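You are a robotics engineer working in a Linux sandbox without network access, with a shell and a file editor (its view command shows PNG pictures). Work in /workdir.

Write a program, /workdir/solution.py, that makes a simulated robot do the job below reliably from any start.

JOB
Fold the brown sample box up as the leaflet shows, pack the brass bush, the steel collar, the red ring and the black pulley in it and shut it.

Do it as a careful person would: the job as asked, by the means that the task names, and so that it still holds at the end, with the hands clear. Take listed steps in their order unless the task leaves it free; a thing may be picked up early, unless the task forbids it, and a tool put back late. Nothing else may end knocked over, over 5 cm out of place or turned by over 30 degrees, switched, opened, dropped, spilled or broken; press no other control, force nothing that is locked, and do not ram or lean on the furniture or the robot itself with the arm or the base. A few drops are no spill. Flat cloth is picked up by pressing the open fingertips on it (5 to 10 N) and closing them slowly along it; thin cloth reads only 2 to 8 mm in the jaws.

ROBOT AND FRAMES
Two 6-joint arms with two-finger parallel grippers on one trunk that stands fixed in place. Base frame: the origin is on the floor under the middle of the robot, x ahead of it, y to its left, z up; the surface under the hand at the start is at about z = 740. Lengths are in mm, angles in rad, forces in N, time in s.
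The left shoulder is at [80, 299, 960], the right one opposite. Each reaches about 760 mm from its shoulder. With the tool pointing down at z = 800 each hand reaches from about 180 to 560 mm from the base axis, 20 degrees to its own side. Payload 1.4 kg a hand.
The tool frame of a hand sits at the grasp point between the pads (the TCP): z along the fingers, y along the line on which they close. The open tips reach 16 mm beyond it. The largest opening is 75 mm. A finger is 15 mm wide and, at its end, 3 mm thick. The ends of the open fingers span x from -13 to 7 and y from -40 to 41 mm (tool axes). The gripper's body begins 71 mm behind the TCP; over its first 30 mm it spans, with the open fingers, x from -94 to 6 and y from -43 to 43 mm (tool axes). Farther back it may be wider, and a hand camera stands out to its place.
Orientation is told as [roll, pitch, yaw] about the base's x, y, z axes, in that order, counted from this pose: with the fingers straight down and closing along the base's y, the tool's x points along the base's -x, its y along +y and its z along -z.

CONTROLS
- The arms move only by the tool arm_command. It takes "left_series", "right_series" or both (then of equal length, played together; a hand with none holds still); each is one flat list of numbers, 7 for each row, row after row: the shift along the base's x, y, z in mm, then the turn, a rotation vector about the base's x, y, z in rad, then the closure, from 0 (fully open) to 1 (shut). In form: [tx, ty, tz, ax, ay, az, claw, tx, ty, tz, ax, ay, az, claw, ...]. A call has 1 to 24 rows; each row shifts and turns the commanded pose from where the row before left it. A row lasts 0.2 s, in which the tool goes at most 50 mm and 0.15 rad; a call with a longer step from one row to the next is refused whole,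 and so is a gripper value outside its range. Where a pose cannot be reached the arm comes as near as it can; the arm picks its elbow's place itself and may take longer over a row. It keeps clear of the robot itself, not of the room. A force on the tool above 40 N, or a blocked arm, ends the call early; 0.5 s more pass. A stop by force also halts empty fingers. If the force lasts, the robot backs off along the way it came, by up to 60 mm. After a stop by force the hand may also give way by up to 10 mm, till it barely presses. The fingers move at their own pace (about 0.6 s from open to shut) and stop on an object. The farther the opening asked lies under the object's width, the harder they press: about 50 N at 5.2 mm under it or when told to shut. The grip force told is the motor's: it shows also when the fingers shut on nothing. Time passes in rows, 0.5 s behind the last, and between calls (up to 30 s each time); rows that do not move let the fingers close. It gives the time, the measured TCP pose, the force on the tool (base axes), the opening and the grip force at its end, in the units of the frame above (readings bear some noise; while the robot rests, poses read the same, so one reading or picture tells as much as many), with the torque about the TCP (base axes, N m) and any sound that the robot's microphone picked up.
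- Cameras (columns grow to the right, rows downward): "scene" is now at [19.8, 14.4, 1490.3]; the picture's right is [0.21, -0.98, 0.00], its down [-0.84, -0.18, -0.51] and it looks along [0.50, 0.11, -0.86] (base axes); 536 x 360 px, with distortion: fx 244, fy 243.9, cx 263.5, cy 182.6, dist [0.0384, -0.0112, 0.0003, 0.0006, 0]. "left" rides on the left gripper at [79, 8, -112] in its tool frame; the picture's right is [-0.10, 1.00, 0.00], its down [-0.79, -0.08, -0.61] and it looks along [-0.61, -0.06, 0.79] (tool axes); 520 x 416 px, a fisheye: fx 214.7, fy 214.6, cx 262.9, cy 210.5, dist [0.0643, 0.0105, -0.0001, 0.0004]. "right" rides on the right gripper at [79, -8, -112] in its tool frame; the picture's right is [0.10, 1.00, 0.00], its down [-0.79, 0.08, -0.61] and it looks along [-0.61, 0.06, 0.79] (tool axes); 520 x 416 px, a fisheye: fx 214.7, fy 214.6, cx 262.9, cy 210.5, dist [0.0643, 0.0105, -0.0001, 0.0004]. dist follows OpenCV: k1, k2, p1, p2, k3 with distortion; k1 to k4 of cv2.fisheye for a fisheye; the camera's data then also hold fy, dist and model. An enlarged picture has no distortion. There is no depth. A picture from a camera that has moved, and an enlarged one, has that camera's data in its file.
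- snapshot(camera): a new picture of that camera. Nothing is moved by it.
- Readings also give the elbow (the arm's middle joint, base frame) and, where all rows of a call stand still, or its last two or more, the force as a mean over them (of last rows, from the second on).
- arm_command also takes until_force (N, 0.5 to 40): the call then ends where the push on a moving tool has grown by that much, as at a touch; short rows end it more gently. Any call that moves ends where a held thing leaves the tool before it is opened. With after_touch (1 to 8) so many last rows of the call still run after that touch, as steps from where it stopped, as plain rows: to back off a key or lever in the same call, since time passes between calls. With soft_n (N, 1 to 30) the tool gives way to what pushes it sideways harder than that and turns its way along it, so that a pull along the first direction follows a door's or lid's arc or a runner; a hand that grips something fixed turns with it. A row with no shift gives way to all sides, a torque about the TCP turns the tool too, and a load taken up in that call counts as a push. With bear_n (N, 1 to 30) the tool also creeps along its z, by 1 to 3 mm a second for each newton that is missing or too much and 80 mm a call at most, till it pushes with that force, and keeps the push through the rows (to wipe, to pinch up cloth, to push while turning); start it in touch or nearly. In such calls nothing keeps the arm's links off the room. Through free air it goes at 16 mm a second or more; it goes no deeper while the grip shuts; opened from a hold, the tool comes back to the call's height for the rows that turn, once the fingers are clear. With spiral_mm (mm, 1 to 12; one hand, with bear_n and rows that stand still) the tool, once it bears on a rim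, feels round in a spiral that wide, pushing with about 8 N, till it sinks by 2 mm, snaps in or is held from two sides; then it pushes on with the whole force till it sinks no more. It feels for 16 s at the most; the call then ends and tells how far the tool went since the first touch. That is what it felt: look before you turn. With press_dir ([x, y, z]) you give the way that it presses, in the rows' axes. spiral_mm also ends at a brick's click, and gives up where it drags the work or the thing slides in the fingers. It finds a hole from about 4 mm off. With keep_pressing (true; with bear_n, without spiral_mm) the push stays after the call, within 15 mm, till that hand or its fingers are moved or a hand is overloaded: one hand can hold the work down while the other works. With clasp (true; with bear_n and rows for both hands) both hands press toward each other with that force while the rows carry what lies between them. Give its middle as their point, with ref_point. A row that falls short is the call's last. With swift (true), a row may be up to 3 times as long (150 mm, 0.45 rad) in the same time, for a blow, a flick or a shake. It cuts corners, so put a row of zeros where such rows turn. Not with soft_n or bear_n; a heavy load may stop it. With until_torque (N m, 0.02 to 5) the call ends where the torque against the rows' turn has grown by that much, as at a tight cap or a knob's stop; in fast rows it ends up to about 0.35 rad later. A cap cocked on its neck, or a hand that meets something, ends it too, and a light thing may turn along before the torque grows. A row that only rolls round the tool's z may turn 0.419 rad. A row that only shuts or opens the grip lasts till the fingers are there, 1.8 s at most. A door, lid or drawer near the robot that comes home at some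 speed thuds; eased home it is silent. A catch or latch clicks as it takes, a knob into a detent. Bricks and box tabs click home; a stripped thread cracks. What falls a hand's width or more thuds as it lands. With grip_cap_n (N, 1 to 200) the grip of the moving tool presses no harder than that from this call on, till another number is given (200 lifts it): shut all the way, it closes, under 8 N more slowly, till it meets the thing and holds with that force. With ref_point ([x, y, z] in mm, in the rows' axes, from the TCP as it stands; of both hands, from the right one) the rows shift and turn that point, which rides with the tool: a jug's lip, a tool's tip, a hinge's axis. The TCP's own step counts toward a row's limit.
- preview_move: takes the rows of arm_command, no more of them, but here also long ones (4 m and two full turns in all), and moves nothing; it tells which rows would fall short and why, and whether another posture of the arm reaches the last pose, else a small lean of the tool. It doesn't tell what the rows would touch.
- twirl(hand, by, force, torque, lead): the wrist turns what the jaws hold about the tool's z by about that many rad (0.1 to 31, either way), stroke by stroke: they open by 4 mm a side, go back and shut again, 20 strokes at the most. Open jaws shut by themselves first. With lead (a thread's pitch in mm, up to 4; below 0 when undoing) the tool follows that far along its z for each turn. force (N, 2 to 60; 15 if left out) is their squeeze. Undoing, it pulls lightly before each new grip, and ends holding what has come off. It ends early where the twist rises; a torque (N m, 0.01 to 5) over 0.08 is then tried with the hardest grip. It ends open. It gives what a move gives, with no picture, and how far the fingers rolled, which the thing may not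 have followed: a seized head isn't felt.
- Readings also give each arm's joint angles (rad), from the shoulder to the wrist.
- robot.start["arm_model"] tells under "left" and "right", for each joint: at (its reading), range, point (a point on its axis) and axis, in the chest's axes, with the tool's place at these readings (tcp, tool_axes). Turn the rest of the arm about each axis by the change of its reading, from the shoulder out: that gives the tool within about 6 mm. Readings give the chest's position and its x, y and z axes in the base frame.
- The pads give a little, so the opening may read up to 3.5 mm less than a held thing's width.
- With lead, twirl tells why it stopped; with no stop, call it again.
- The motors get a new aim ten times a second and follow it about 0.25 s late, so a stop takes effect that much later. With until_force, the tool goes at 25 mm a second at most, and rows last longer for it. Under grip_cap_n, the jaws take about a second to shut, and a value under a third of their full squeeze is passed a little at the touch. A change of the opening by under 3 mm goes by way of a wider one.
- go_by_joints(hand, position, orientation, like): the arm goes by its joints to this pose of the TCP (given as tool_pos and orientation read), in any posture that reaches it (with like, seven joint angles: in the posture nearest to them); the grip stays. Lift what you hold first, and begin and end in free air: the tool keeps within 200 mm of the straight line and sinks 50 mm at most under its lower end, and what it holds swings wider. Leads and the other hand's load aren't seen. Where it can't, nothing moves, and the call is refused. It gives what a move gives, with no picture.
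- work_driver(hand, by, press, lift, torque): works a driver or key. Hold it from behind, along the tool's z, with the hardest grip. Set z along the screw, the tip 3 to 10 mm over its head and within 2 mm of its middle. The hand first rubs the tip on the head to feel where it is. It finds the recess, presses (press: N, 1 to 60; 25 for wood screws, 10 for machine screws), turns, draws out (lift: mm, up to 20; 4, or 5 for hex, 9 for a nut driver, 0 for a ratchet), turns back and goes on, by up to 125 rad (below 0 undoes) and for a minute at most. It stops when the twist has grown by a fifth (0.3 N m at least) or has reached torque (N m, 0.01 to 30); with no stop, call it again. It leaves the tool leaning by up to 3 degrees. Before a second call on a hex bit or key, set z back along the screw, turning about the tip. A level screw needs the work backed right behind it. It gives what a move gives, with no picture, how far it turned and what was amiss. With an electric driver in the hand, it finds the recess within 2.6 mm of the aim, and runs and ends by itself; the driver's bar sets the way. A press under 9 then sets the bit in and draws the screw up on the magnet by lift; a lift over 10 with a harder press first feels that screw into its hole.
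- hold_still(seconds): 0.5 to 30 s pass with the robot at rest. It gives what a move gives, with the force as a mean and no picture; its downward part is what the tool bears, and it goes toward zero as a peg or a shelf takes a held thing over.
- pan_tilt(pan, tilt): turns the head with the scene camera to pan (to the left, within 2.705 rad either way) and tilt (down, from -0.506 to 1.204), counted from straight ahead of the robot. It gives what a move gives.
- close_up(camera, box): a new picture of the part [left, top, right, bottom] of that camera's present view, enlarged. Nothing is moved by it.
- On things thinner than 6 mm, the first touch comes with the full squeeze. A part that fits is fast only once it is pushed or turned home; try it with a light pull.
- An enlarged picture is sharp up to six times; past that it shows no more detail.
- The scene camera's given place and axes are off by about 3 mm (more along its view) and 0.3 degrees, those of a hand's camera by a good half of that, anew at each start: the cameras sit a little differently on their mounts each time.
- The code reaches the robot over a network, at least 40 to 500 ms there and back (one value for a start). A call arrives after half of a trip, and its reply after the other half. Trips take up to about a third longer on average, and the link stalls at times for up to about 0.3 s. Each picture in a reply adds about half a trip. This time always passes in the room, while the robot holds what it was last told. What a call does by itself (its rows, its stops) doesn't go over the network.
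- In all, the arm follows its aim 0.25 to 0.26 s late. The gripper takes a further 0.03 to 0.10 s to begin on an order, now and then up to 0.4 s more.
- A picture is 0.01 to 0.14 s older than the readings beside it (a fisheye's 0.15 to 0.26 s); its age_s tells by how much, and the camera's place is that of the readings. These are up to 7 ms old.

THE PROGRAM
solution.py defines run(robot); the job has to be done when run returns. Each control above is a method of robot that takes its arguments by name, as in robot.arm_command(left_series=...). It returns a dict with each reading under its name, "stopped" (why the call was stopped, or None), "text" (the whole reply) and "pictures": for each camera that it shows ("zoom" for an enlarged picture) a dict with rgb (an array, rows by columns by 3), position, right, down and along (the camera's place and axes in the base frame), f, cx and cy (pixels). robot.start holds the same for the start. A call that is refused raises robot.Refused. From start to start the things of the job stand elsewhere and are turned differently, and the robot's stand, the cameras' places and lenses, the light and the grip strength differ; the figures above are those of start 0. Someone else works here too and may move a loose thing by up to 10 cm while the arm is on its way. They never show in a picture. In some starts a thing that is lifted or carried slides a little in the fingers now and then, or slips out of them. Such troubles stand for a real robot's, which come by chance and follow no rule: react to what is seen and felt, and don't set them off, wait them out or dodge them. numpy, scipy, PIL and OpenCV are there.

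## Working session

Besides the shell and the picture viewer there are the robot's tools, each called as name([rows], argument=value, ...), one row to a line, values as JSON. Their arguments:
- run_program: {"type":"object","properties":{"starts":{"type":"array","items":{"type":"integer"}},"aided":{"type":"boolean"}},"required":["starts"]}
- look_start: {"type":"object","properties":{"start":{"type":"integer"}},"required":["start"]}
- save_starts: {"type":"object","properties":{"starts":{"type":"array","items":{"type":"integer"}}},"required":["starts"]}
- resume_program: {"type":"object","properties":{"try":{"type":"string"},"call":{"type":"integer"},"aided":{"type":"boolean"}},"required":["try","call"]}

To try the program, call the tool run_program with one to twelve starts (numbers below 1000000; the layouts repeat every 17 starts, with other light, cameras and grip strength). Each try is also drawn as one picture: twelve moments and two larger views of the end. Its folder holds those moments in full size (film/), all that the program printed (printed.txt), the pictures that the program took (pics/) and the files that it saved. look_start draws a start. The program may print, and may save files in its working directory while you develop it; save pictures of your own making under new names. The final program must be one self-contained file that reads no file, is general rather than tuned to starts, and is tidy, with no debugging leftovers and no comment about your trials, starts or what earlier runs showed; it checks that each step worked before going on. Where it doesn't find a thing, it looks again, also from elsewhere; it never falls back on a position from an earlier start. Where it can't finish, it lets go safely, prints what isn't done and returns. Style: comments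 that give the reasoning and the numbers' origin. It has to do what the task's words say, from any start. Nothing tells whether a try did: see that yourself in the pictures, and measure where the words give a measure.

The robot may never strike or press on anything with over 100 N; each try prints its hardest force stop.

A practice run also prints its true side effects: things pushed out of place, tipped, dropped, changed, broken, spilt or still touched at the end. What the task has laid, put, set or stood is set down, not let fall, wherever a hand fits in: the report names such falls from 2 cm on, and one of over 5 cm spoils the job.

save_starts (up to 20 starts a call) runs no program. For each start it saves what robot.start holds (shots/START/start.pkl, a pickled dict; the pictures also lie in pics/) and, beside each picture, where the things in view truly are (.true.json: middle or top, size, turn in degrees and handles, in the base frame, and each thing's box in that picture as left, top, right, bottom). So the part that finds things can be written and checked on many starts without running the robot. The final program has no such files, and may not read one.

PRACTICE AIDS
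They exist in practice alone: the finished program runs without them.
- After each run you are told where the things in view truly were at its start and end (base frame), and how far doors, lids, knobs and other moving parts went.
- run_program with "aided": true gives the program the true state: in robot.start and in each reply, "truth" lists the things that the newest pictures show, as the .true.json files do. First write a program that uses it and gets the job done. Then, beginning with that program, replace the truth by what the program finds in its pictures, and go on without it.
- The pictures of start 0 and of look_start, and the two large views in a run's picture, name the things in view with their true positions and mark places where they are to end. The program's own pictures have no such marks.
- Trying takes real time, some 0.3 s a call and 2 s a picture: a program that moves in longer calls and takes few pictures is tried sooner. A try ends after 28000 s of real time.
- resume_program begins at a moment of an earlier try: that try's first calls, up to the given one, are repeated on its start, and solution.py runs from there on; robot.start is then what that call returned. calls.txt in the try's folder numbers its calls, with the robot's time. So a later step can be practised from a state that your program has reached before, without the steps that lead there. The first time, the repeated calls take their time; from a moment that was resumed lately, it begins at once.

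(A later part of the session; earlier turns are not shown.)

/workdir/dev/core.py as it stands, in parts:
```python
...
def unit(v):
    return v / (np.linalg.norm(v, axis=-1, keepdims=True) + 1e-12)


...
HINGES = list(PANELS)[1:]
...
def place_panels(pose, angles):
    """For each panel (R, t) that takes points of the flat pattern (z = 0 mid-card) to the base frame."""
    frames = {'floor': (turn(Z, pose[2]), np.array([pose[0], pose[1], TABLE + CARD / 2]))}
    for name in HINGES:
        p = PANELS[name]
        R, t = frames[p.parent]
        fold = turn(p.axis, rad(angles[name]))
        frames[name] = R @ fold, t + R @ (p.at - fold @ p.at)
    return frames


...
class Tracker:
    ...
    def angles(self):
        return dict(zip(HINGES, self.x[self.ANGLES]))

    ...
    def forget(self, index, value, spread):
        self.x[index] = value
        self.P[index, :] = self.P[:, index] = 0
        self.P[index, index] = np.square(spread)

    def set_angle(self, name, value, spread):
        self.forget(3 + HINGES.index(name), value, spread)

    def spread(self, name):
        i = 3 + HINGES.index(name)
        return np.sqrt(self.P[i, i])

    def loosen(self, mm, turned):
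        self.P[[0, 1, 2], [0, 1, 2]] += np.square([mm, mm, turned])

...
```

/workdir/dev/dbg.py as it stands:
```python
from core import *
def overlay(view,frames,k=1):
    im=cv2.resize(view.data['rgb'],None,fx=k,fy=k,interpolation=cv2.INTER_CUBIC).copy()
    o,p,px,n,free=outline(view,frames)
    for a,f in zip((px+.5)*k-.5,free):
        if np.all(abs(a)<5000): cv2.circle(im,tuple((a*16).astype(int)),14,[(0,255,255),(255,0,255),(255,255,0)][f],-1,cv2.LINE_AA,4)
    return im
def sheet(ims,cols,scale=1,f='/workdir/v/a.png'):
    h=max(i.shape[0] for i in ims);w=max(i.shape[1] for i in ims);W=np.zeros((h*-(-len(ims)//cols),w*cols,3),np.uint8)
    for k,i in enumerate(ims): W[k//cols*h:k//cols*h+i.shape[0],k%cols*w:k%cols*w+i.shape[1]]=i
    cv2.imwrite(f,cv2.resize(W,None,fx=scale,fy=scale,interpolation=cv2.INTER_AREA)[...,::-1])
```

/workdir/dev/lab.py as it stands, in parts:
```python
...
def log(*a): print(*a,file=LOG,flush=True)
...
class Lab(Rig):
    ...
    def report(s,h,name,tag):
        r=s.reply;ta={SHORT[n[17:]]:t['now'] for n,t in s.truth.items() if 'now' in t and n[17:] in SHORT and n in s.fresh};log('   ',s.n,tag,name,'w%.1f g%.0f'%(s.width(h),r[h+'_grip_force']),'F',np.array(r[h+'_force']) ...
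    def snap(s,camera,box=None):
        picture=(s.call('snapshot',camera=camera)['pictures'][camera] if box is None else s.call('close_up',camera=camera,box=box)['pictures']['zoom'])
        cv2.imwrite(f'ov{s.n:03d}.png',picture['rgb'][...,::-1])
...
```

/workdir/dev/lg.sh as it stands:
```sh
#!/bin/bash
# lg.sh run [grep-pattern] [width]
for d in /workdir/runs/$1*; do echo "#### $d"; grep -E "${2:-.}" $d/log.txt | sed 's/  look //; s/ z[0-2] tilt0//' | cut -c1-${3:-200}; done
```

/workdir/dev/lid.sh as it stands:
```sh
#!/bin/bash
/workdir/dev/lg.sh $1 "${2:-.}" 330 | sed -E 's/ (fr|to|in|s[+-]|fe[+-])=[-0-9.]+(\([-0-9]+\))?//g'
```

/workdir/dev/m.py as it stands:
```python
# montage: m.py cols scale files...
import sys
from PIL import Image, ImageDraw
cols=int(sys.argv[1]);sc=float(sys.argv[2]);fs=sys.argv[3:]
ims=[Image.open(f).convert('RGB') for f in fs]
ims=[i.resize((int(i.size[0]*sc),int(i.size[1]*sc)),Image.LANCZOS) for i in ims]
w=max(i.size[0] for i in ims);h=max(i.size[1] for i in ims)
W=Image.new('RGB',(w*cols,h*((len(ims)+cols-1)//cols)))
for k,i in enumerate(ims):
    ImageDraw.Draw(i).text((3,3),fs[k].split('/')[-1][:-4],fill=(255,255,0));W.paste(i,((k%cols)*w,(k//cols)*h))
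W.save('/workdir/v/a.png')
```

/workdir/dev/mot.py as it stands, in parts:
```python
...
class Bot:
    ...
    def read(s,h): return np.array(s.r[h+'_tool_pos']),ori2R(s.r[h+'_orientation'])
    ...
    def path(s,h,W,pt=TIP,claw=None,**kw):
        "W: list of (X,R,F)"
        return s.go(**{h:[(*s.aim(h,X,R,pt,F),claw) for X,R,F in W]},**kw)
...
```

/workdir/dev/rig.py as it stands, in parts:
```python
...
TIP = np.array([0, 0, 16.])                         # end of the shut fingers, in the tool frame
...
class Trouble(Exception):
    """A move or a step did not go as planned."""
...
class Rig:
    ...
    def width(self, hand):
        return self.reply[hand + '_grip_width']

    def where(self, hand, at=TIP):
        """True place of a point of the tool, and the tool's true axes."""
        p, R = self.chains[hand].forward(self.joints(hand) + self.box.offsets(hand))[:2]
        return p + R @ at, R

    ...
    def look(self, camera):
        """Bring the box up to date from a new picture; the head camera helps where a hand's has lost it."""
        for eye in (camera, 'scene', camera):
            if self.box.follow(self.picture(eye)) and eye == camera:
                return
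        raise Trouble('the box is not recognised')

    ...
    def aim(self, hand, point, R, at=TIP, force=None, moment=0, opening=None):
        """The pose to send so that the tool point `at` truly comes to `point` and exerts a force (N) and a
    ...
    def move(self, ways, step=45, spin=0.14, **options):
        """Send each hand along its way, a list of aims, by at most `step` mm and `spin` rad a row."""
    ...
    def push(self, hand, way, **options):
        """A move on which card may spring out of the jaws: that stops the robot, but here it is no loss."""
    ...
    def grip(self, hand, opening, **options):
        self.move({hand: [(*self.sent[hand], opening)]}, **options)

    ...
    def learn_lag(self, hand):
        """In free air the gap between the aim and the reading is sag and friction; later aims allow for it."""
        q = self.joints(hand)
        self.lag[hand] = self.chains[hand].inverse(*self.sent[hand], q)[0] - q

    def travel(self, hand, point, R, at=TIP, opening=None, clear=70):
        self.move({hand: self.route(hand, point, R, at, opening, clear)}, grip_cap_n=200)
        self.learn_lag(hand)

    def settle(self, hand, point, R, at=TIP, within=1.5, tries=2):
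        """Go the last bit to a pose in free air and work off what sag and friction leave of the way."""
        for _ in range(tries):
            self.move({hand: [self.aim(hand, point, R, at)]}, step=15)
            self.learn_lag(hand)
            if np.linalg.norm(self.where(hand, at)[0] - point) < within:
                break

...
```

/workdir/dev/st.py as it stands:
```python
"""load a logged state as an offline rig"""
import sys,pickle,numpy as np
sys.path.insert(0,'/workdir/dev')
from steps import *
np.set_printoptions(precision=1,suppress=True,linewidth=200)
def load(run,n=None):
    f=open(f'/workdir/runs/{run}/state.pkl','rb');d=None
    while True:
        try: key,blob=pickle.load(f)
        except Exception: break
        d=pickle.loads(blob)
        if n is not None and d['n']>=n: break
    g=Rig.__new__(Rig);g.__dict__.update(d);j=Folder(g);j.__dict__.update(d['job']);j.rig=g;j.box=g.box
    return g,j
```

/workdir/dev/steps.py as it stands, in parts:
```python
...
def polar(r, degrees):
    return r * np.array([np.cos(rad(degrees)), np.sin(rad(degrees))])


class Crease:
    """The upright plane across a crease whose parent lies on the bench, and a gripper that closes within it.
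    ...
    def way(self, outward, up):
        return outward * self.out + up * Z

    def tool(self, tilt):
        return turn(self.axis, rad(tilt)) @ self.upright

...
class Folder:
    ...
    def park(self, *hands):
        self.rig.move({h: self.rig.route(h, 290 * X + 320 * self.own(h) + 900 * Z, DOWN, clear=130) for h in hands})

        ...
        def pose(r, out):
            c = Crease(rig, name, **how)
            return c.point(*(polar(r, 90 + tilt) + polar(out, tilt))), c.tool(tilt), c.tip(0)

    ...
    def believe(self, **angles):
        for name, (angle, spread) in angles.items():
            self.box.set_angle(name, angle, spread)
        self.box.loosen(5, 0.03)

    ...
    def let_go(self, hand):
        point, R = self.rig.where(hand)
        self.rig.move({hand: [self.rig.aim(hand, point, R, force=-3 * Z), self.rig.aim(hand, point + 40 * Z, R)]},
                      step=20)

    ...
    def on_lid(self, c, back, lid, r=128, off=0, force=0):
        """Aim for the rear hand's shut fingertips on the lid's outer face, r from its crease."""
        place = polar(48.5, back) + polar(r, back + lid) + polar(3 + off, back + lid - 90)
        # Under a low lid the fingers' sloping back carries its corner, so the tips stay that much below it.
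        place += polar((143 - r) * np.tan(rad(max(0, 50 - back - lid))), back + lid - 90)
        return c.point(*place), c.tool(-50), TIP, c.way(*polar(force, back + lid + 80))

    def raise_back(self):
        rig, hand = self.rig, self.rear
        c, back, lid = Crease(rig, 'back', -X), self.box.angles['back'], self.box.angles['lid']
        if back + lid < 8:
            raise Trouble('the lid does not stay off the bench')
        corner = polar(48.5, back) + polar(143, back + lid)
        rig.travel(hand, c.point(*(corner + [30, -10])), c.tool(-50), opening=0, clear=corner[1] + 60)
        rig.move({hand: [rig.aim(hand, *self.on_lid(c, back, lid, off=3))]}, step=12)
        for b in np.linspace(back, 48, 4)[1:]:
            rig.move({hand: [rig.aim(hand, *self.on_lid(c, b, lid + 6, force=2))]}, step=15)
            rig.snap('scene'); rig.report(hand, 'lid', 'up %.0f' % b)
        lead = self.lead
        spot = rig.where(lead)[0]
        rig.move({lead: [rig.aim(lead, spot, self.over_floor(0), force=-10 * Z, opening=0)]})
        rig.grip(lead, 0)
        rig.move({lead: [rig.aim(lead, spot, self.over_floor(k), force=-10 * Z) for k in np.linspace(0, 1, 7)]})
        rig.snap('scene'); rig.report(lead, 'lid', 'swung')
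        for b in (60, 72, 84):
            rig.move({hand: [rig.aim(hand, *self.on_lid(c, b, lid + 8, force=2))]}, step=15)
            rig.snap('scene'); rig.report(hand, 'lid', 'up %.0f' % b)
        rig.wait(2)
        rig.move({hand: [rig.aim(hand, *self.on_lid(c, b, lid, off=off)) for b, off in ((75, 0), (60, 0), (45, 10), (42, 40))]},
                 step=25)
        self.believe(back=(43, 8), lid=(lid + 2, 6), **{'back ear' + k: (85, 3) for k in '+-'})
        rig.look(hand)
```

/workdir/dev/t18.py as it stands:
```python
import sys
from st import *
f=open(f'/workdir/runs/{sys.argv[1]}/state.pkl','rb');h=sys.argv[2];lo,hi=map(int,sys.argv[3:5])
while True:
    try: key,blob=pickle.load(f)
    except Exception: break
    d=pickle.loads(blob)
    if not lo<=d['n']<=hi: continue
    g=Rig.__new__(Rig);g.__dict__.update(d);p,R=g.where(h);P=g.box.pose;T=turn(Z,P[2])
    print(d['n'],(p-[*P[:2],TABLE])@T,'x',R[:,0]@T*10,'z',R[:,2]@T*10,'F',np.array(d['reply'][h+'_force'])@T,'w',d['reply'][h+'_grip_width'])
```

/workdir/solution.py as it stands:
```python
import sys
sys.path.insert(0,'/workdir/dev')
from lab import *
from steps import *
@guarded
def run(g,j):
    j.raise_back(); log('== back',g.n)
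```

resume_program(try="065_start1", call=403, aided=true)

```text
start 1: the program ran to its end; ended at 683 s after 21 calls; force stops 0; side effects: sample box is still touched; picture: runs/066_start1/film.png
truly, at the start (base frame, mm): brown sample box middle [422.0, 85.0, 741.0], turned 154.0 degrees; brass bush middle [466.0, 335.0, 750.0], turned 19.0 degrees; brown sample box inside top [421.0, 84.0, 743.0], turned 154.0 degrees; steel collar middle [650.0, -270.0, 748.0], turned -135.0 degrees; red ring middle [504.0, -323.0, 749.0], turned 139.0 degrees; black pulley middle [615.0, 423.0, 749.0], turned 102.0 degrees; brown sample box lid middle [337.0, -92.0, 741.0], turned to -0.0 degrees (shut 90.0, open 0.0); brown sample box lid flap middle [298.0, -174.0, 741.0], turned to 0.0 degrees (shut 90.0, open 0.0); brown sample box right lid wing middle [241.0, -49.0, 741.0], turned to 0.0 degrees (shut 90.0, open 0.0); brown sample box back wall middle [378.0, -6.0, 741.0], turned to -0.0 degrees (shut 90.0, open 0.0); brown sample box left lid wing middle [431.0, -140.0, 741.0], turned to 0.0 degrees (shut 90.0, open 0.0); brown sample box right back ear middle [275.0, 45.0, 741.0], turned to 0.0 degrees (shut 90.0, open 0.0); brown sample box left back ear middle [483.0, -55.0, 741.0], turned to 0.0 degrees (shut 90.0, open 0.0); brown sample box right side middle [318.0, 135.0, 741.0], turned to 0.0 degrees (shut 90.0, open 0.0); brown sample box left side middle [526.0, 35.0, 741.0], turned to 0.0 degrees (shut 90.0, open 0.0); brown sample box front wall middle [466.0, 176.0, 741.0], turned to -0.0 degrees (shut 90.0, open 0.0)
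truly, at the end (base frame, mm): brown sample box middle [391.0, 114.0, 741.0], turned -177.0 degrees; brass bush middle [466.0, 335.0, 750.0], turned 19.0 degrees; brown sample box inside top [391.0, 112.0, 743.0], turned -177.0 degrees; steel collar middle [650.0, -270.0, 748.0], turned -135.0 degrees; red ring middle [504.0, -323.0, 749.0], turned 139.0 degrees; brown sample box lid flap middle [404.0, -107.0, 873.0], turned to 79.8 degrees (shut 90.0, open 0.0); brown sample box back wall middle [397.0, 18.0, 756.0], turned to 36.4 degrees (shut 90.0, open 0.0); brown sample box right back ear middle [330.0, 34.0, 766.0], turned to 83.9 degrees (shut 90.0, open 0.0); brown sample box lid middle [401.0, -59.0, 813.0], turned to 0.3 degrees (shut 90.0, open 0.0); brown sample box left back ear middle [461.0, 41.0, 766.0], turned to 84.0 degrees (shut 90.0, open 0.0); brown sample box right side middle [299.0, 108.0, 766.0], turned to 88.7 degrees (shut 90.0, open 0.0); brown sample box left side middle [483.0, 119.0, 766.0], turned to 88.8 degrees (shut 90.0, open 0.0); brown sample box inner wall middle [388.0, 183.0, 767.0], turned to 99.0 degrees (shut 90.0, open 0.0); brown sample box front wall middle [387.0, 190.0, 766.0], turned to 89.5 degrees (shut 90.0, open 0.0); brown sample box wall top middle [387.0, 187.0, 790.0], turned to 80.0 degrees (shut 90.0, open 0.0); brown sample box right lid wing middle [310.0, -56.0, 829.0], turned to 79.2 degrees (shut 90.0, open 0.0)
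truly, parts that move: brown sample box lid turns from 90 (shut) to 0 (open) degrees: -0 at the start, -0.5 to 11.5 on the way, 0.3 at the end; brown sample box lid flap turns from 90 (shut) to 0 (open) degrees: 0 at the start, 0 to 89.8 on the way, 79.8 at the end; brown sample box right lid wing turns from 90 (shut) to 0 (open) degrees: 0 at the start, 0 to 79.3 on the way, 79.2 at the end; brown sample box back wall turns from 90 (shut) to 0 (open) degrees: -0 at the start, -0 to 83.2 on the way, 36.4 at the end; brown sample box left lid wing turns from 90 (shut) to 0 (open) degrees: 0 at the start, 0 to 79.3 on the way, 79.1 at the end; brown sample box right back ear turns from 90 (shut) to 0 (open) degrees: 0 at the start, 0 to 136.5 on the way, 83.9 at the end; brown sample box left back ear turns from 90 (shut) to 0 (open) degrees: 0 at the start, 0 to 114.1 on the way, 84 at the end; brown sample box right side turns from 90 (shut) to 0 (open) degrees: 0 at the start, 0 to 88.7 on the way, 88.7 at the end
```

```bash
cd /workdir; dev/lid.sh 066; python3 dev/m.py 3 1 $(ls runs/066_start1/ov* | tail -9)
```

```text
#### /workdir/runs/066_start1
resumed 0.52 /workdir/runs/065_start1/state.pkl call 403
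    407 up 23 lid w0.0 g44 F [ 0.7 -1.1 -2. ] M [-0.3 -0.3  0.2] li=5.1 fl=80.1 w+=79.3 ba=22.9 w-=79.2 be+=136.5 be-=112.5
    409 up 35 lid w0.0 g43 F [ 0.2 -0.1 -2.7] M [-0.3  0.1  0. ] li=9.6 fl=80.1 w+=79.3 ba=32.4 w-=79.2 be+=136.5 be-=112.5
    411 up 48 lid w0.0 g44 F [ 1.2 -1.7 -1.4] M [ 0.1 -0.2  0.2] li=10.7 fl=80.1 w+=79.3 ba=44.6 w-=79.2 be+=136.5 be-=112.4
    415 swung lid w0.0 g43 F [ 0.4  1.9 11.9] M [-0.6 -0.1 -0.2] li=9.8 fl=79.8 w+=79.2 ba=45.1 be+=85.3 be-=85.4
    417 up 60 lid w0.0 g44 F [-0.4 -1.8 -0.6] M [ 0.1 -0.7  0.1] li=9.9 fl=79.8 w+=79.2 ba=58.4 be+=86.8 be-=86.9
    419 up 72 lid w0.0 g44 F [-0.5 -1.2 -1. ] M [ 0.1 -0.1 -0.3] li=9.8 fl=79.8 w+=79.2 ba=70.9 be+=88.0 be-=88.0
    421 up 84 lid w0.0 g44 F [-1.4 -1.2  0.4] M [0.1 0.1 0.4] li=9.8 fl=79.8 w+=79.2 ba=83.1 be+=89.0 be-=89.0
right 0.87 74 d133 #424 t683 box 390,113,180 (true 391,114,183) ba=43(36) li=9(0) fl=81(80) be+=85(84) w+=81(79) be-=85(84) w-=80(79)
== back 424
END #424 t683 box 390,113,180 (true 391,114,183) ba=43(36) li=9(0) fl=81(80) be+=85(84) w+=81(79) be-=85(84) w-=80(79)
```

View /workdir/v/a.png

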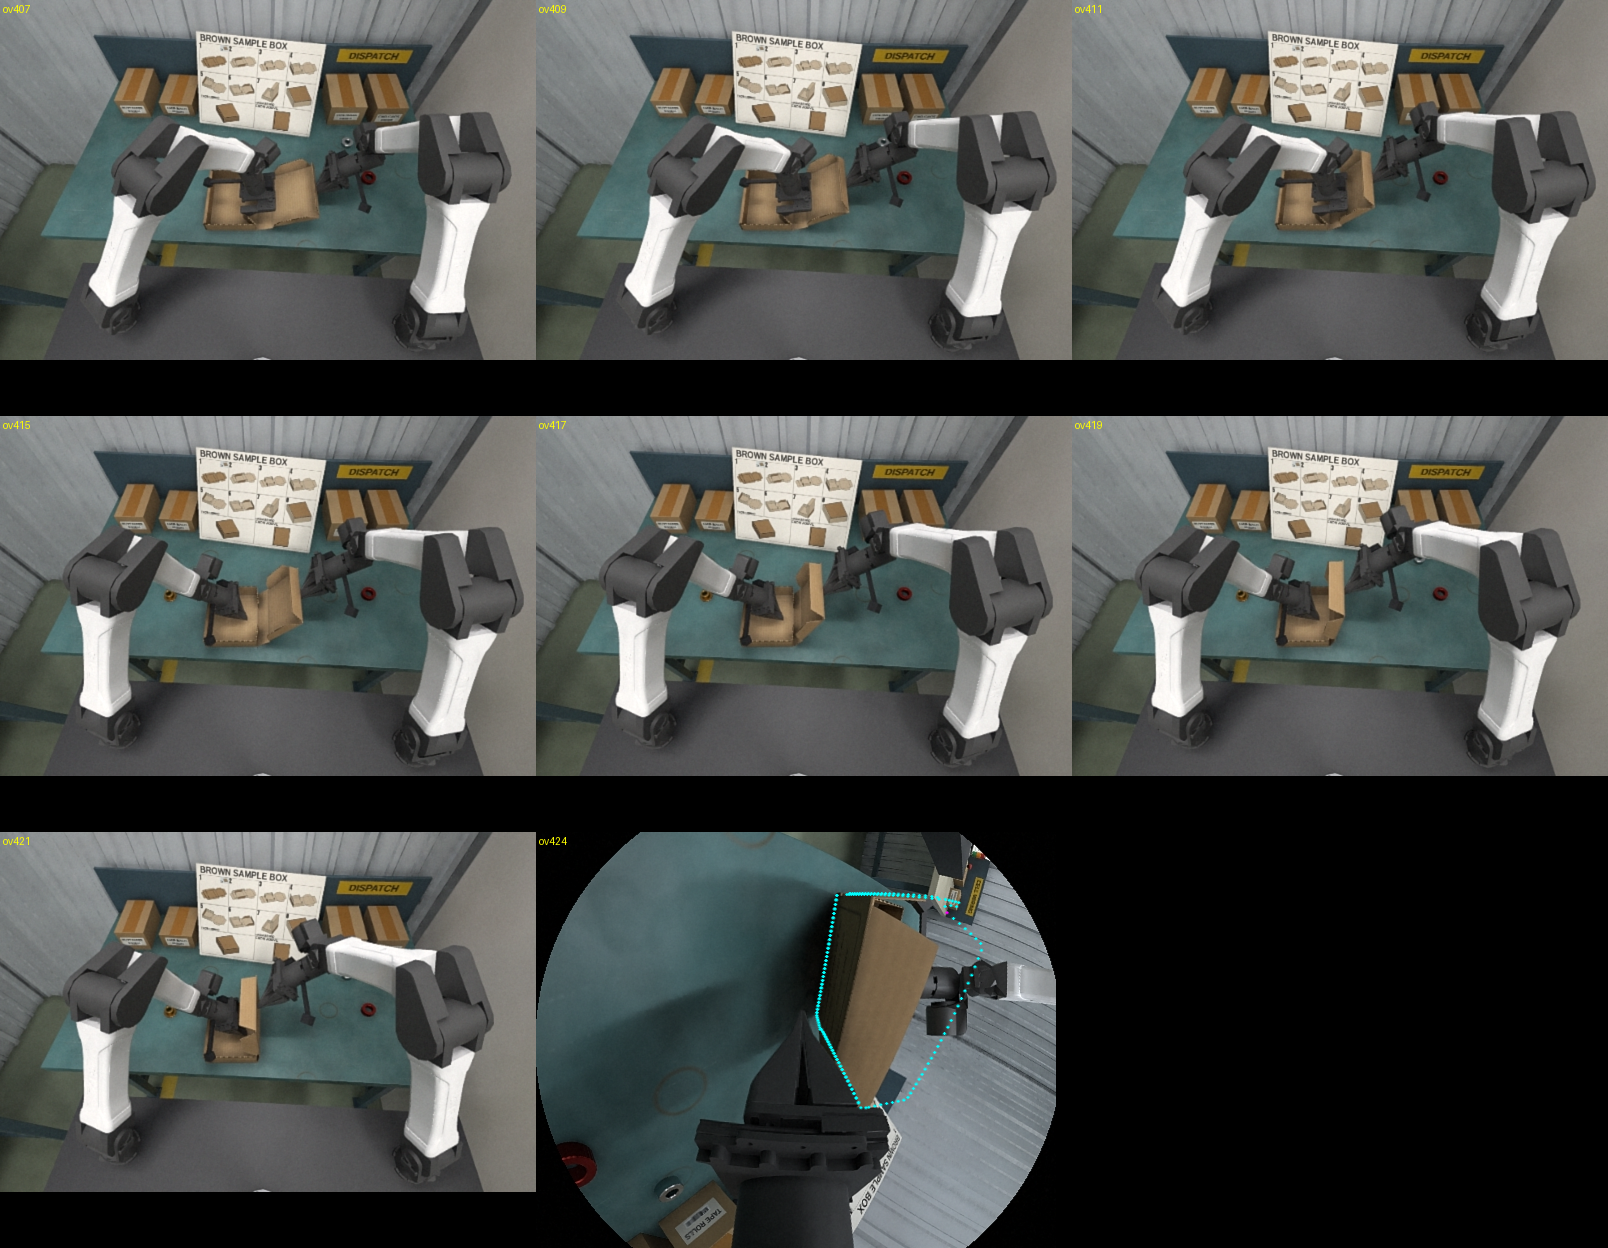

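```bash
cd /workdir; ls runs/*/ -d | wc -l; grep -l close_up runs/00*/solution.py runs/01*/solution.py | head; ls runs/002* runs/002*/pics | head -40
```

```text
86
runs/002_start0/solution.py
runs/002_start0:
calls.txt
film
film.png
pics
printed.txt
solution.py

runs/002_start0/pics:
000_left.json
000_left.png
000_right.json
000_right.png
000_scene.json
000_scene.png
002_scene.json
002_scene.png
003_zoom.json
003_zoom.png
004_zoom.json
004_zoom.png
005_zoom.json
005_zoom.png
006_zoom.json
006_zoom.png
007_zoom.json
007_zoom.png
008_zoom.json
008_zoom.png
```

```bash
cd /workdir; cat runs/002_start0/solution.py | head -20; python3 dev/m.py 3 0.7 runs/002_start0/pics/00[3-8]_zoom.png
```

```text
import numpy as np
def run(robot):
    s=robot.start
    def mv(l,r):
        n=10
        dl=(np.array(l)-s['left_tool_pos'])/n; dr=(np.array(r)-s['right_tool_pos'])/n
        return robot.arm_command(left_series=(list(dl)+[0,0,0,0])*n,right_series=(list(dr)+[0,0,0,0])*n)
    r=mv([250,550,1000],[250,-450,1000])
    print(r['text'], r.keys(), r['pictures'].keys())
    r=robot.snapshot(camera='scene')
    r=robot.close_up(camera='scene',box=[200,30,345,145])
    r=robot.close_up(camera='scene',box=[208,45,275,95])
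    r=robot.close_up(camera='scene',box=[268,50,335,100])
    r=robot.close_up(camera='scene',box=[208,78,275,128])
    r=robot.close_up(camera='scene',box=[262,85,329,135])
    r=robot.close_up(camera='scene',box=[190,130,350,245])
    print(r['text'],{k:v for k,v in r['pictures']['zoom'].items() if k!='rgb'})
```

View /workdir/v/a.png

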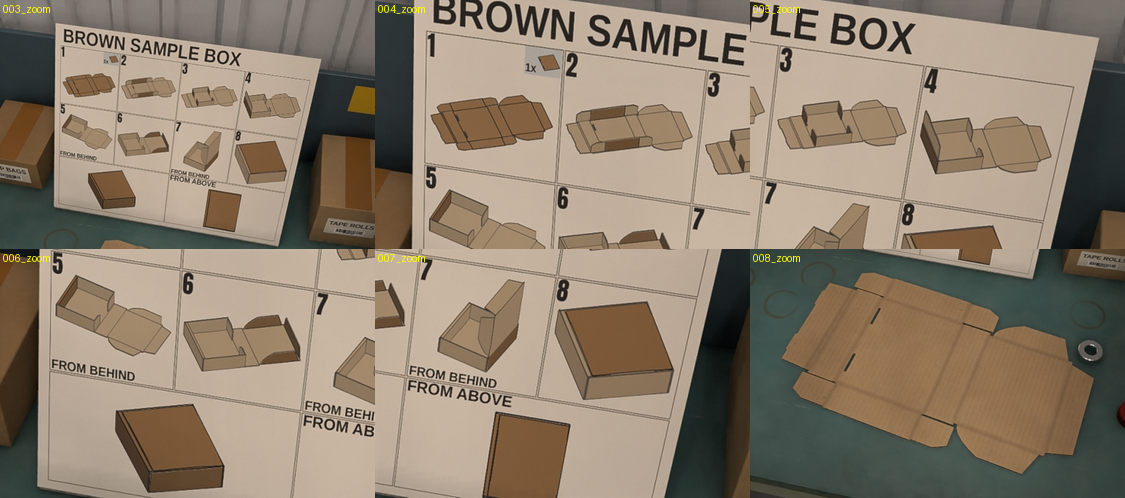

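```bash
cd /workdir; python3 - <<'E'
s=open('dev/steps.py').read()
s=s.replace("""        self.believe(back=(43, 8), lid=(lid + 2, 6), **{'back ear' + k: (85, 3) for k in '+-'})
        rig.look(hand)
""","""        self.believe(back=(40, 6), lid=(1, 2), **{'back ear' + k: (85, 3) for k in '+-'})
        self.park(hand)
        rig.look('scene')

    def centre_box(self):
        \"\"\"The lead hand, still on the floor, slides the box to where both hands reach into it, and lets go.\"\"\"
        rig, hand = self.rig, self.lead
        point, R = rig.where(hand)
        shift = np.r_[self.station[0] - self.box.pose[0], -self.box.pose[1], 0]
        rig.move({hand: [rig.aim(hand, point + k * shift, R, force=2.5 * unit(shift) - 7 * Z) for k in (0, 0.5, 1)]}, step=15)
        self.box.forget(np.arange(2), self.box.pose[:2] + (rig.where(hand)[0] - point)[:2], [5, 5])
        self.box.loosen(0, 0.08)
        self.let_go(hand)
        self.park(hand)
        rig.look('scene')

    def hold_front(self):
        \"\"\"The lead hand takes the box by its double wall.\"\"\"
        rig, hand = self.rig, self.lead
        c = Crease(rig, 'front', -X)
        rig.travel(hand, c.point(-3, 80), c.tool(0), opening=34, clear=90)
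        rig.look(hand)
        c = Crease(rig, 'front', -X)
        rig.settle(hand, c.point(-3, 62), c.tool(0), tries=1)
        rig.move({hand: [rig.aim(hand, c.point(-3, 30), c.tool(0))]}, step=12)
        rig.grip(hand, 0)
        rig.report(hand, 'front', 'pinched')
        if not 5 < rig.width(hand) < 12:
            raise Trouble('the front wall is not between the fingers')
        rig.push(hand, [rig.aim(hand, c.point(-3, 30), c.tool(0), force=-5 * Z)], step=8)

    def shut(self):
        rig, lead, rear = self.rig, self.lead, self.rear
        c = Crease(rig, 'back', -X)
        rig.travel(rear, c.point(120, 215), c.tool(-25), opening=0, clear=215)
        rig.look(rear)
        self.hold_front()
        c, back, lid = Crease(rig, 'back', -X), self.box.angles['back'], self.box.angles['lid']
        rig.move({rear: [rig.aim(rear, c.point(*(polar(215, back + lid) + [15, 25])), c.tool(-45)),
                         rig.aim(rear, *self.on_lid(c, back, lid, 175, 12)[:2]), rig.aim(rear, *self.on_lid(c, back, lid, off=6))]}, step=25)
        rig.move({rear: [rig.aim(rear, *self.on_lid(c, b, lid + 9, 122, force=2)) for b in np.linspace(back, 90, 5)]}, step=15)
        rig.snap('scene'); rig.report(rear, 'lid', 'upright')

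        def over(lid, forward, down, r=120):
            place = polar(48.5, 90) + polar(r, 90 + lid) + polar(3, lid)
            return rig.aim(rear, c.point(*place), c.tool(-50 + lid / 9), TIP, c.way(-forward, -down))

        rig.move({rear: [over(18, 2, 1), over(28, 1.5, 2)]}, step=12)
        rig.snap('scene'); rig.report(rear, 'lid', 'over')
        f = Crease(rig, 'front', -X)
        rig.grip(lead, 34)
        rig.move({lead: [rig.aim(lead, f.point(-3, 45), f.tool(-8)), rig.aim(lead, f.point(0, 66), f.tool(-20)),
                         rig.aim(lead, f.point(45, 85), f.tool(-50), opening=0)]}, step=20)
        rig.learn_lag(lead)
        rig.snap('scene'); rig.report(rear, 'lid', 'alone')
        for a in (38, 46, 54, 62):
            rig.move({rear: [over(a, 1, 2)]}, step=8)
            rig.snap('scene'); rig.report(rear, 'lid', 'down %d' % a)
        self.believe(back=(89, 2), lid=(60, 6), **{'back ear' + k: (90, 1) for k in '+-'}, **{'wing' + k: (86, 3) for k in '+-'})
        rig.look(lead)
""")
open('dev/steps.py','w').write(s)
E
cat > solution.py <<'E'
import sys
sys.path.insert(0,'/workdir/dev')
from lab import *
from steps import *
@guarded
def run(g,j):
    j.believe(back=(38,6),lid=(1,2)); j.park(j.rear); g.look('scene'); j.centre_box(); log('== centred',g.n); j.shut()
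E
```

```text
(no output)
```

resume_program(try="066_start1", call=423, aided=true)

```text
start 1: the program ran to its end; ended at 723 s after 31 calls; force stops 0; side effects: none; picture: runs/067_start1/film.png
truly, at the start (base frame, mm): brown sample box middle [422.0, 85.0, 741.0], turned 154.0 degrees; brass bush middle [466.0, 335.0, 750.0], turned 19.0 degrees; brown sample box inside top [421.0, 84.0, 743.0], turned 154.0 degrees; steel collar middle [650.0, -270.0, 748.0], turned -135.0 degrees; red ring middle [504.0, -323.0, 749.0], turned 139.0 degrees; black pulley middle [615.0, 423.0, 749.0], turned 102.0 degrees; brown sample box lid middle [337.0, -92.0, 741.0], turned to -0.0 degrees (shut 90.0, open 0.0); brown sample box lid flap middle [298.0, -174.0, 741.0], turned to 0.0 degrees (shut 90.0, open 0.0); brown sample box right lid wing middle [241.0, -49.0, 741.0], turned to 0.0 degrees (shut 90.0, open 0.0); brown sample box back wall middle [378.0, -6.0, 741.0], turned to -0.0 degrees (shut 90.0, open 0.0); brown sample box left lid wing middle [431.0, -140.0, 741.0], turned to 0.0 degrees (shut 90.0, open 0.0); brown sample box right back ear middle [275.0, 45.0, 741.0], turned to 0.0 degrees (shut 90.0, open 0.0); brown sample box left back ear middle [483.0, -55.0, 741.0], turned to 0.0 degrees (shut 90.0, open 0.0); brown sample box right side middle [318.0, 135.0, 741.0], turned to 0.0 degrees (shut 90.0, open 0.0); brown sample box left side middle [526.0, 35.0, 741.0], turned to 0.0 degrees (shut 90.0, open 0.0); brown sample box front wall middle [466.0, 176.0, 741.0], turned to -0.0 degrees (shut 90.0, open 0.0)
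truly, at the end (base frame, mm): brown sample box middle [388.0, -7.0, 741.0], turned -178.0 degrees; brass bush middle [466.0, 335.0, 750.0], turned 19.0 degrees; brown sample box inside top [389.0, -9.0, 743.0], turned -178.0 degrees; steel collar middle [650.0, -270.0, 748.0], turned -135.0 degrees; red ring middle [504.0, -323.0, 749.0], turned 139.0 degrees; black pulley middle [615.0, 423.0, 749.0], turned 102.0 degrees; brown sample box wall top middle [385.0, 66.0, 790.0], turned to 77.6 degrees (shut 90.0, open 0.0); brown sample box front wall middle [385.0, 70.0, 766.0], turned to 89.5 degrees (shut 90.0, open 0.0); brown sample box inner wall middle [386.0, 62.0, 767.0], turned to 101.3 degrees (shut 90.0, open 0.0); brown sample box right front ear middle [323.0, 64.0, 766.0], turned to 89.6 degrees (shut 90.0, open 0.0); brown sample box right side middle [297.0, -11.0, 766.0], turned to 88.7 degrees (shut 90.0, open 0.0); brown sample box left side middle [480.0, -3.0, 766.0], turned to 88.8 degrees (shut 90.0, open 0.0); brown sample box right back ear middle [326.0, -86.0, 766.0], turned to 83.5 degrees (shut 90.0, open 0.0); brown sample box left back ear middle [457.0, -81.0, 766.0], turned to 83.5 degrees (shut 90.0, open 0.0); brown sample box back wall middle [392.0, -104.0, 755.0], turned to 34.0 degrees (shut 90.0, open 0.0); brown sample box lid middle [396.0, -183.0, 808.0], turned to -0.3 degrees (shut 90.0, open 0.0)
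truly, parts that move: brown sample box lid turns from 90 (shut) to 0 (open) degrees: -0 at the start, -1.7 to 10.7 on the way, -0.3 at the end; brown sample box lid flap turns from 90 (shut) to 0 (open) degrees: 0 at the start, 0 to 99.8 on the way, 80.3 at the end; brown sample box right lid wing turns from 90 (shut) to 0 (open) degrees: 0 at the start, 0 to 79.3 on the way, 79.2 at the end; brown sample box back wall turns from 90 (shut) to 0 (open) degrees: -0 at the start, -0 to 83.2 on the way, 34 at the end; brown sample box left lid wing turns from 90 (shut) to 0 (open) degrees: 0 at the start, 0 to 79.2 on the way, 79 at the end; brown sample box right back ear turns from 90 (shut) to 0 (open) degrees: 0 at the start, 0 to 136.5 on the way, 83.5 at the end; brown sample box left back ear turns from 90 (shut) to 0 (open) degrees: 0 at the start, 0 to 112.8 on the way, 83.5 at the end; brown sample box right side turns from 90 (shut) to 0 (open) degrees: 0 at the start, 0 to 88.7 on the way, 88.7 at the end
```

```bash
cd /workdir; dev/lid.sh 067; python3 dev/m.py 3 1 $(ls runs/067_start1/ov* | tail -12)
```

```text
#### /workdir/runs/067_start1
resumed 0.57 /workdir/runs/066_start1/state.pkl call 424
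scene 1.00 206 d0 #426 t686 box 390,115,182 (true 391,113,183) ba=37(36) fl=81(80) be+=85(84) w+=81(79) be-=85(84) w-=80(79)
scene 0.99 227 d0 #430 t693 box 385,2,182 (true 388,1,184) ba=36(28) fl=81(80) be+=85(82) w+=81(79) be-=85(82) w-=80(79)
== centred 430
right 0.86 241 d133 #432 t696 box 387,-20,184 (true 388,1,184) ba=35(28) fl=81(80) be+=85(82) w+=81(79) be-=85(82) w-=80(79)
left 0.92 98 d133 #434 t699 box 389,-15,184 (true 388,1,184) ba=35(28) fl=82(80) be+=85(82) w+=81(79) be-=85(82) w-=80(79)
    437 pinched front w8.9 g57 F [0.3 1.6 2.4] M [-5.2 -1.6  1. ]
    441 upright lid w0.0 g43 F [-3.2 -0.7 -0.1] M [ 0.6  0.4 -0.2] fl=80.3 ba=33.3 w-=79.0 be-=83.5
    443 over lid w0.0 g43 F [ 0.7  0.5 -0.1] M [ 0.1 -0.1  0.2] ba=34.1 be+=83.5 be-=83.5
    446 alone lid w0.0 g43 F [-0.6 -0.6  0.4] M [-0.1  0.  -0.1] ba=34.0 be+=83.5 be-=83.5
    448 down 38 lid w0.0 g44 F [-0.3  0.1 -1. ] M [0.2 0.3 0.6] ba=34.0 be+=83.5 be-=83.5
    450 down 46 lid w0.0 g43 F [-1.5 -0.6  0.9] M [-0.2  0.1 -0.4] ba=34.0 be+=83.5 be-=83.5
    452 down 54 lid w0.0 g43 F [-2.3 -1.4 -0.5] M [ 0.3 -0.3  0.4] ba=34.0 be+=83.5 be-=83.5
    454 down 62 lid w0.0 g43 F [ 0.2 -0.1  0.3] M [-0.1  0.3  0.3] ba=34.0 be+=83.5 be-=83.5
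left 0.82 145 d133 #455 t722 box 387,-7,183 (true 388,-7,182) ba=88(34) li=53(-0) fl=82(80) be+=90(84) w+=88(79) be-=90(84) w-=86(79)
END #455 t722 box 387,-7,183 (true 388,-7,182) ba=88(34) li=53(-0) fl=82(80) be+=90(84) w+=88(79) be-=90(84) w-=86(79)
```

```bash
cd /workdir; python3 dev/m.py 3 1 runs/067_start1/ov{430,432,434,441,443,455}.png; cd dev; python3 t18.py 067_start1 right 431 443
```

```text
431 [  2.9 197.1 213.7] x [10.  0. -0.] z [ 0.  -4.2 -9.1] F [ 1.3  0.2 -1. ] w 0.0
432 [  7.8 179.4 212.7] x [10.  -0.5 -0.3] z [-0.4 -4.  -9.2] F [ 1.3  0.1 -1. ] w 0.0
433 [  7.8 179.4 212.8] x [10.  -0.5 -0.3] z [-0.4 -4.  -9.2] F [ 0.8  0.5 -1.2] w 0.0
434 [  7.6 181.7 212.2] x [10.  -0.5 -0.3] z [-0.4 -4.  -9.1] F [ 0.8  0.5 -1.2] w 0.0
435 [  7.6 181.6 212.3] x [10.  -0.5 -0.3] z [-0.4 -4.  -9.1] F [ 1.5 -0.1 -0.2] w 0.0
436 [  7.6 181.6 212.3] x [10.  -0.5 -0.3] z [-0.4 -4.  -9.1] F [-0.1  0.4 -0.8] w 0.0
437 [  7.6 181.6 212.3] x [10.  -0.5 -0.3] z [-0.4 -4.  -9.1] F [-0.  -0.1 -0.1] w 0.0
438 [  7.5 181.6 212.3] x [10.  -0.5 -0.3] z [-0.4 -4.  -9.1] F [ 0.3  0.4 -0.2] w 0.0
439 [ -3.7 233.1  94.8] x [10.  -0.1 -0. ] z [-0.1 -7.6 -6.5] F [-1.3  3.3  1.1] w 0.0
440 [ -0.9  51.7 175. ] x [10.   0.1  0.1] z [ 0.1 -7.8 -6.2] F [ 3.2  0.5 -0.1] w 0.0
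441 [ -0.9  51.7 175. ] x [10.   0.1  0.1] z [ 0.1 -7.8 -6.2] F [ 3.2  0.5 -0.1] w 0.0
442 [ -1.4  20.4 155.9] x [10.  0.  0.] z [ 0.1 -7.3 -6.8] F [-0.7 -0.5 -0.1] w 0.0
443 [ -1.4  20.4 155.9] x [10.  0.  0.] z [ 0.1 -7.3 -6.8] F [-0.7 -0.5 -0.1] w 0.0
```

View /workdir/v/a.png

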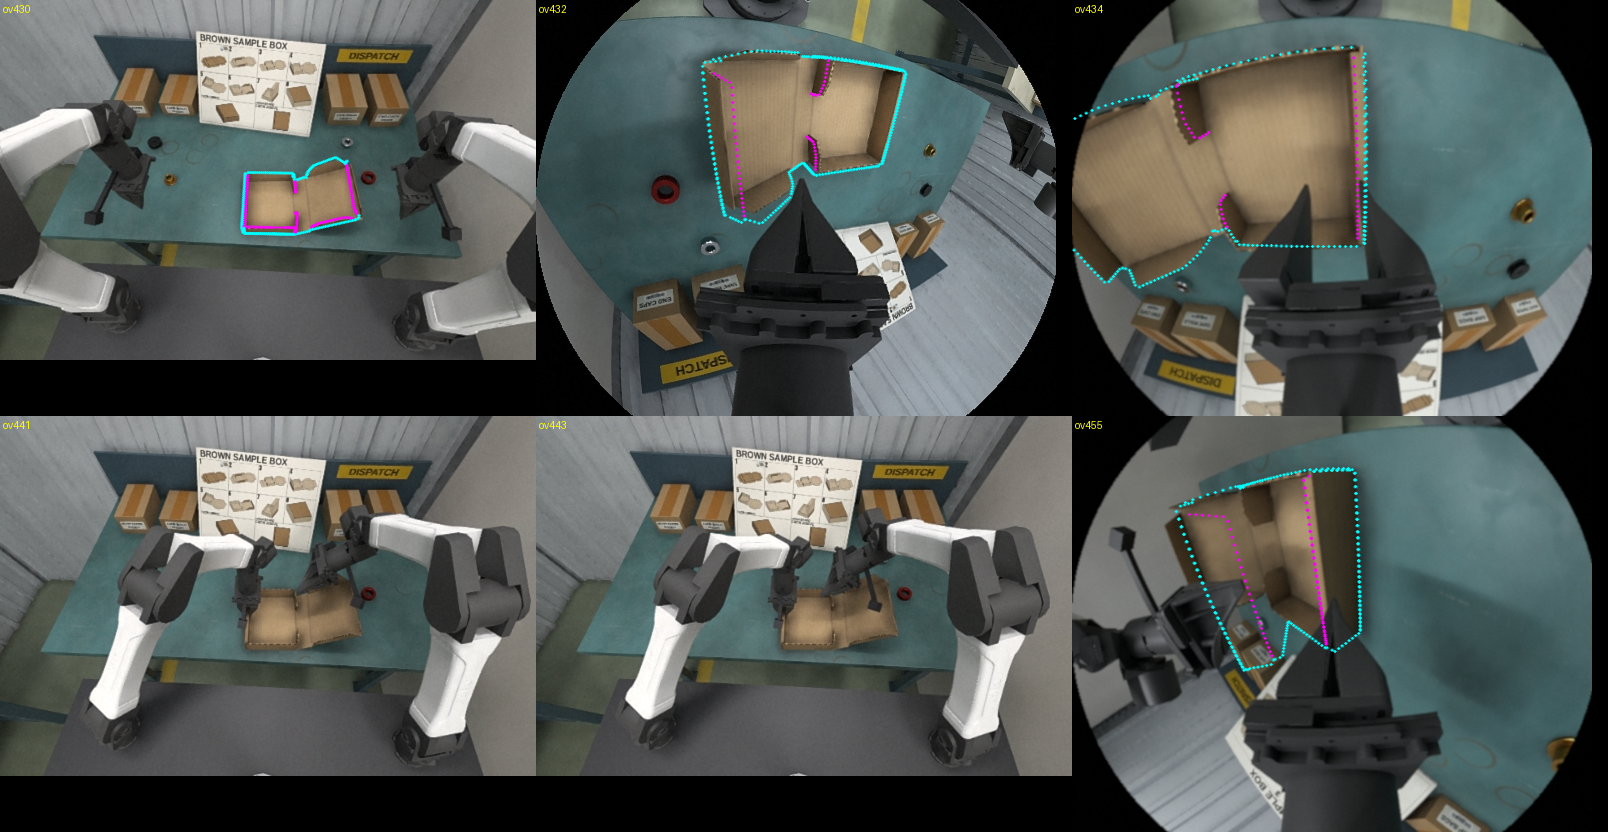

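```bash
cd /workdir
python3 - <<'E'
s=open('dev/core.py').read()
s=s.replace("""            for name in HINGES:
                if doubt and self.spread(name) > 3:
                    self.set_angle(name, self.angles[name], 25)
""","""            for i, (name, angle) in enumerate(self.angles.items(), 3):
                if doubt and self.spread(name) > 3:
                    self.set_angle(name, angle, 25)
                elif angle > 5:
                    # A folded crease creeps, and a neighbour's fold may have pushed it.
                    self.P[i, i] += (6 if doubt else 1) ** 2
""")
open('dev/core.py','w').write(s)
s=open('dev/steps.py').read()
s=s.replace("""clear=215)
        rig.look(rear)""","""clear=215)
        self.believe(back=(self.box.angles['back'] - 3, 6))
        rig.look(rear)""")
open('dev/steps.py','w').write(s)
E
cat > solution.py <<'E'
import sys
sys.path.insert(0,'/workdir/dev')
from lab import *
from steps import *
@guarded
def run(g,j):
    j.shut()
E
```

```text
(no output)
```

resume_program(try="067_start1", call=430, aided=true)

```text
start 1: the program ran to its end; ended at 725 s after 27 calls; force stops 0; side effects: sample box lid is still touched; picture: runs/068_start1/film.png
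truly, at the start (base frame, mm): brown sample box middle [422.0, 85.0, 741.0], turned 154.0 degrees; brass bush middle [466.0, 335.0, 750.0], turned 19.0 degrees; brown sample box inside top [421.0, 84.0, 743.0], turned 154.0 degrees; steel collar middle [650.0, -270.0, 748.0], turned -135.0 degrees; red ring middle [504.0, -323.0, 749.0], turned 139.0 degrees; black pulley middle [615.0, 423.0, 749.0], turned 102.0 degrees; brown sample box lid middle [337.0, -92.0, 741.0], turned to -0.0 degrees (shut 90.0, open 0.0); brown sample box lid flap middle [298.0, -174.0, 741.0], turned to 0.0 degrees (shut 90.0, open 0.0); brown sample box right lid wing middle [241.0, -49.0, 741.0], turned to 0.0 degrees (shut 90.0, open 0.0); brown sample box back wall middle [378.0, -6.0, 741.0], turned to -0.0 degrees (shut 90.0, open 0.0); brown sample box left lid wing middle [431.0, -140.0, 741.0], turned to 0.0 degrees (shut 90.0, open 0.0); brown sample box right back ear middle [275.0, 45.0, 741.0], turned to 0.0 degrees (shut 90.0, open 0.0); brown sample box left back ear middle [483.0, -55.0, 741.0], turned to 0.0 degrees (shut 90.0, open 0.0); brown sample box right side middle [318.0, 135.0, 741.0], turned to 0.0 degrees (shut 90.0, open 0.0); brown sample box left side middle [526.0, 35.0, 741.0], turned to 0.0 degrees (shut 90.0, open 0.0); brown sample box front wall middle [466.0, 176.0, 741.0], turned to -0.0 degrees (shut 90.0, open 0.0)
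truly, at the end (base frame, mm): brown sample box middle [374.0, 166.0, 741.0], turned -175.0 degrees; brass bush middle [466.0, 335.0, 750.0], turned 19.0 degrees; brown sample box inside top [374.0, 164.0, 743.0], turned -175.0 degrees; steel collar middle [650.0, -270.0, 748.0], turned -135.0 degrees; red ring middle [504.0, -323.0, 749.0], turned 139.0 degrees; black pulley middle [615.0, 423.0, 749.0], turned 102.0 degrees; brown sample box lid middle [385.0, 28.0, 844.0], turned to 11.2 degrees (shut 90.0, open 0.0); brown sample box lid flap middle [387.0, 12.0, 919.0], turned to 79.7 degrees (shut 90.0, open 0.0); brown sample box right lid wing middle [294.0, 36.0, 854.0], turned to 79.2 degrees (shut 90.0, open 0.0); brown sample box back wall middle [382.0, 74.0, 761.0], turned to 52.5 degrees (shut 90.0, open 0.0); brown sample box left lid wing middle [474.0, 50.0, 854.0], turned to 79.0 degrees (shut 90.0, open 0.0); brown sample box left back ear middle [445.0, 96.0, 766.0], turned to 86.2 degrees (shut 90.0, open 0.0); brown sample box right back ear middle [315.0, 86.0, 766.0], turned to 86.2 degrees (shut 90.0, open 0.0); brown sample box wall top middle [368.0, 239.0, 790.0], turned to 79.0 degrees (shut 90.0, open 0.0); brown sample box left side middle [466.0, 173.0, 766.0], turned to 88.8 degrees (shut 90.0, open 0.0); brown sample box right side middle [283.0, 158.0, 766.0], turned to 88.7 degrees (shut 90.0, open 0.0)
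truly, parts that move: brown sample box lid turns from 90 (shut) to 0 (open) degrees: -0 at the start, -1.7 to 27.9 on the way, 11.2 at the end; brown sample box lid flap turns from 90 (shut) to 0 (open) degrees: 0 at the start, 0 to 79.8 on the way, 79.7 at the end; brown sample box right lid wing turns from 90 (shut) to 0 (open) degrees: 0 at the start, 0 to 79.2 on the way, 79.2 at the end; brown sample box back wall turns from 90 (shut) to 0 (open) degrees: -0 at the start, -0 to 52.5 on the way, 52.5 at the end; brown sample box left lid wing turns from 90 (shut) to 0 (open) degrees: 0 at the start, 0 to 79.1 on the way, 79 at the end; brown sample box right back ear turns from 90 (shut) to 0 (open) degrees: 0 at the start, 0 to 86.2 on the way, 86.2 at the end; brown sample box left back ear turns from 90 (shut) to 0 (open) degrees: 0 at the start, 0 to 86.2 on the way, 86.2 at the end; brown sample box right side turns from 90 (shut) to 0 (open) degrees: 0 at the start, 0 to 88.8 on the way, 88.7 at the end
```

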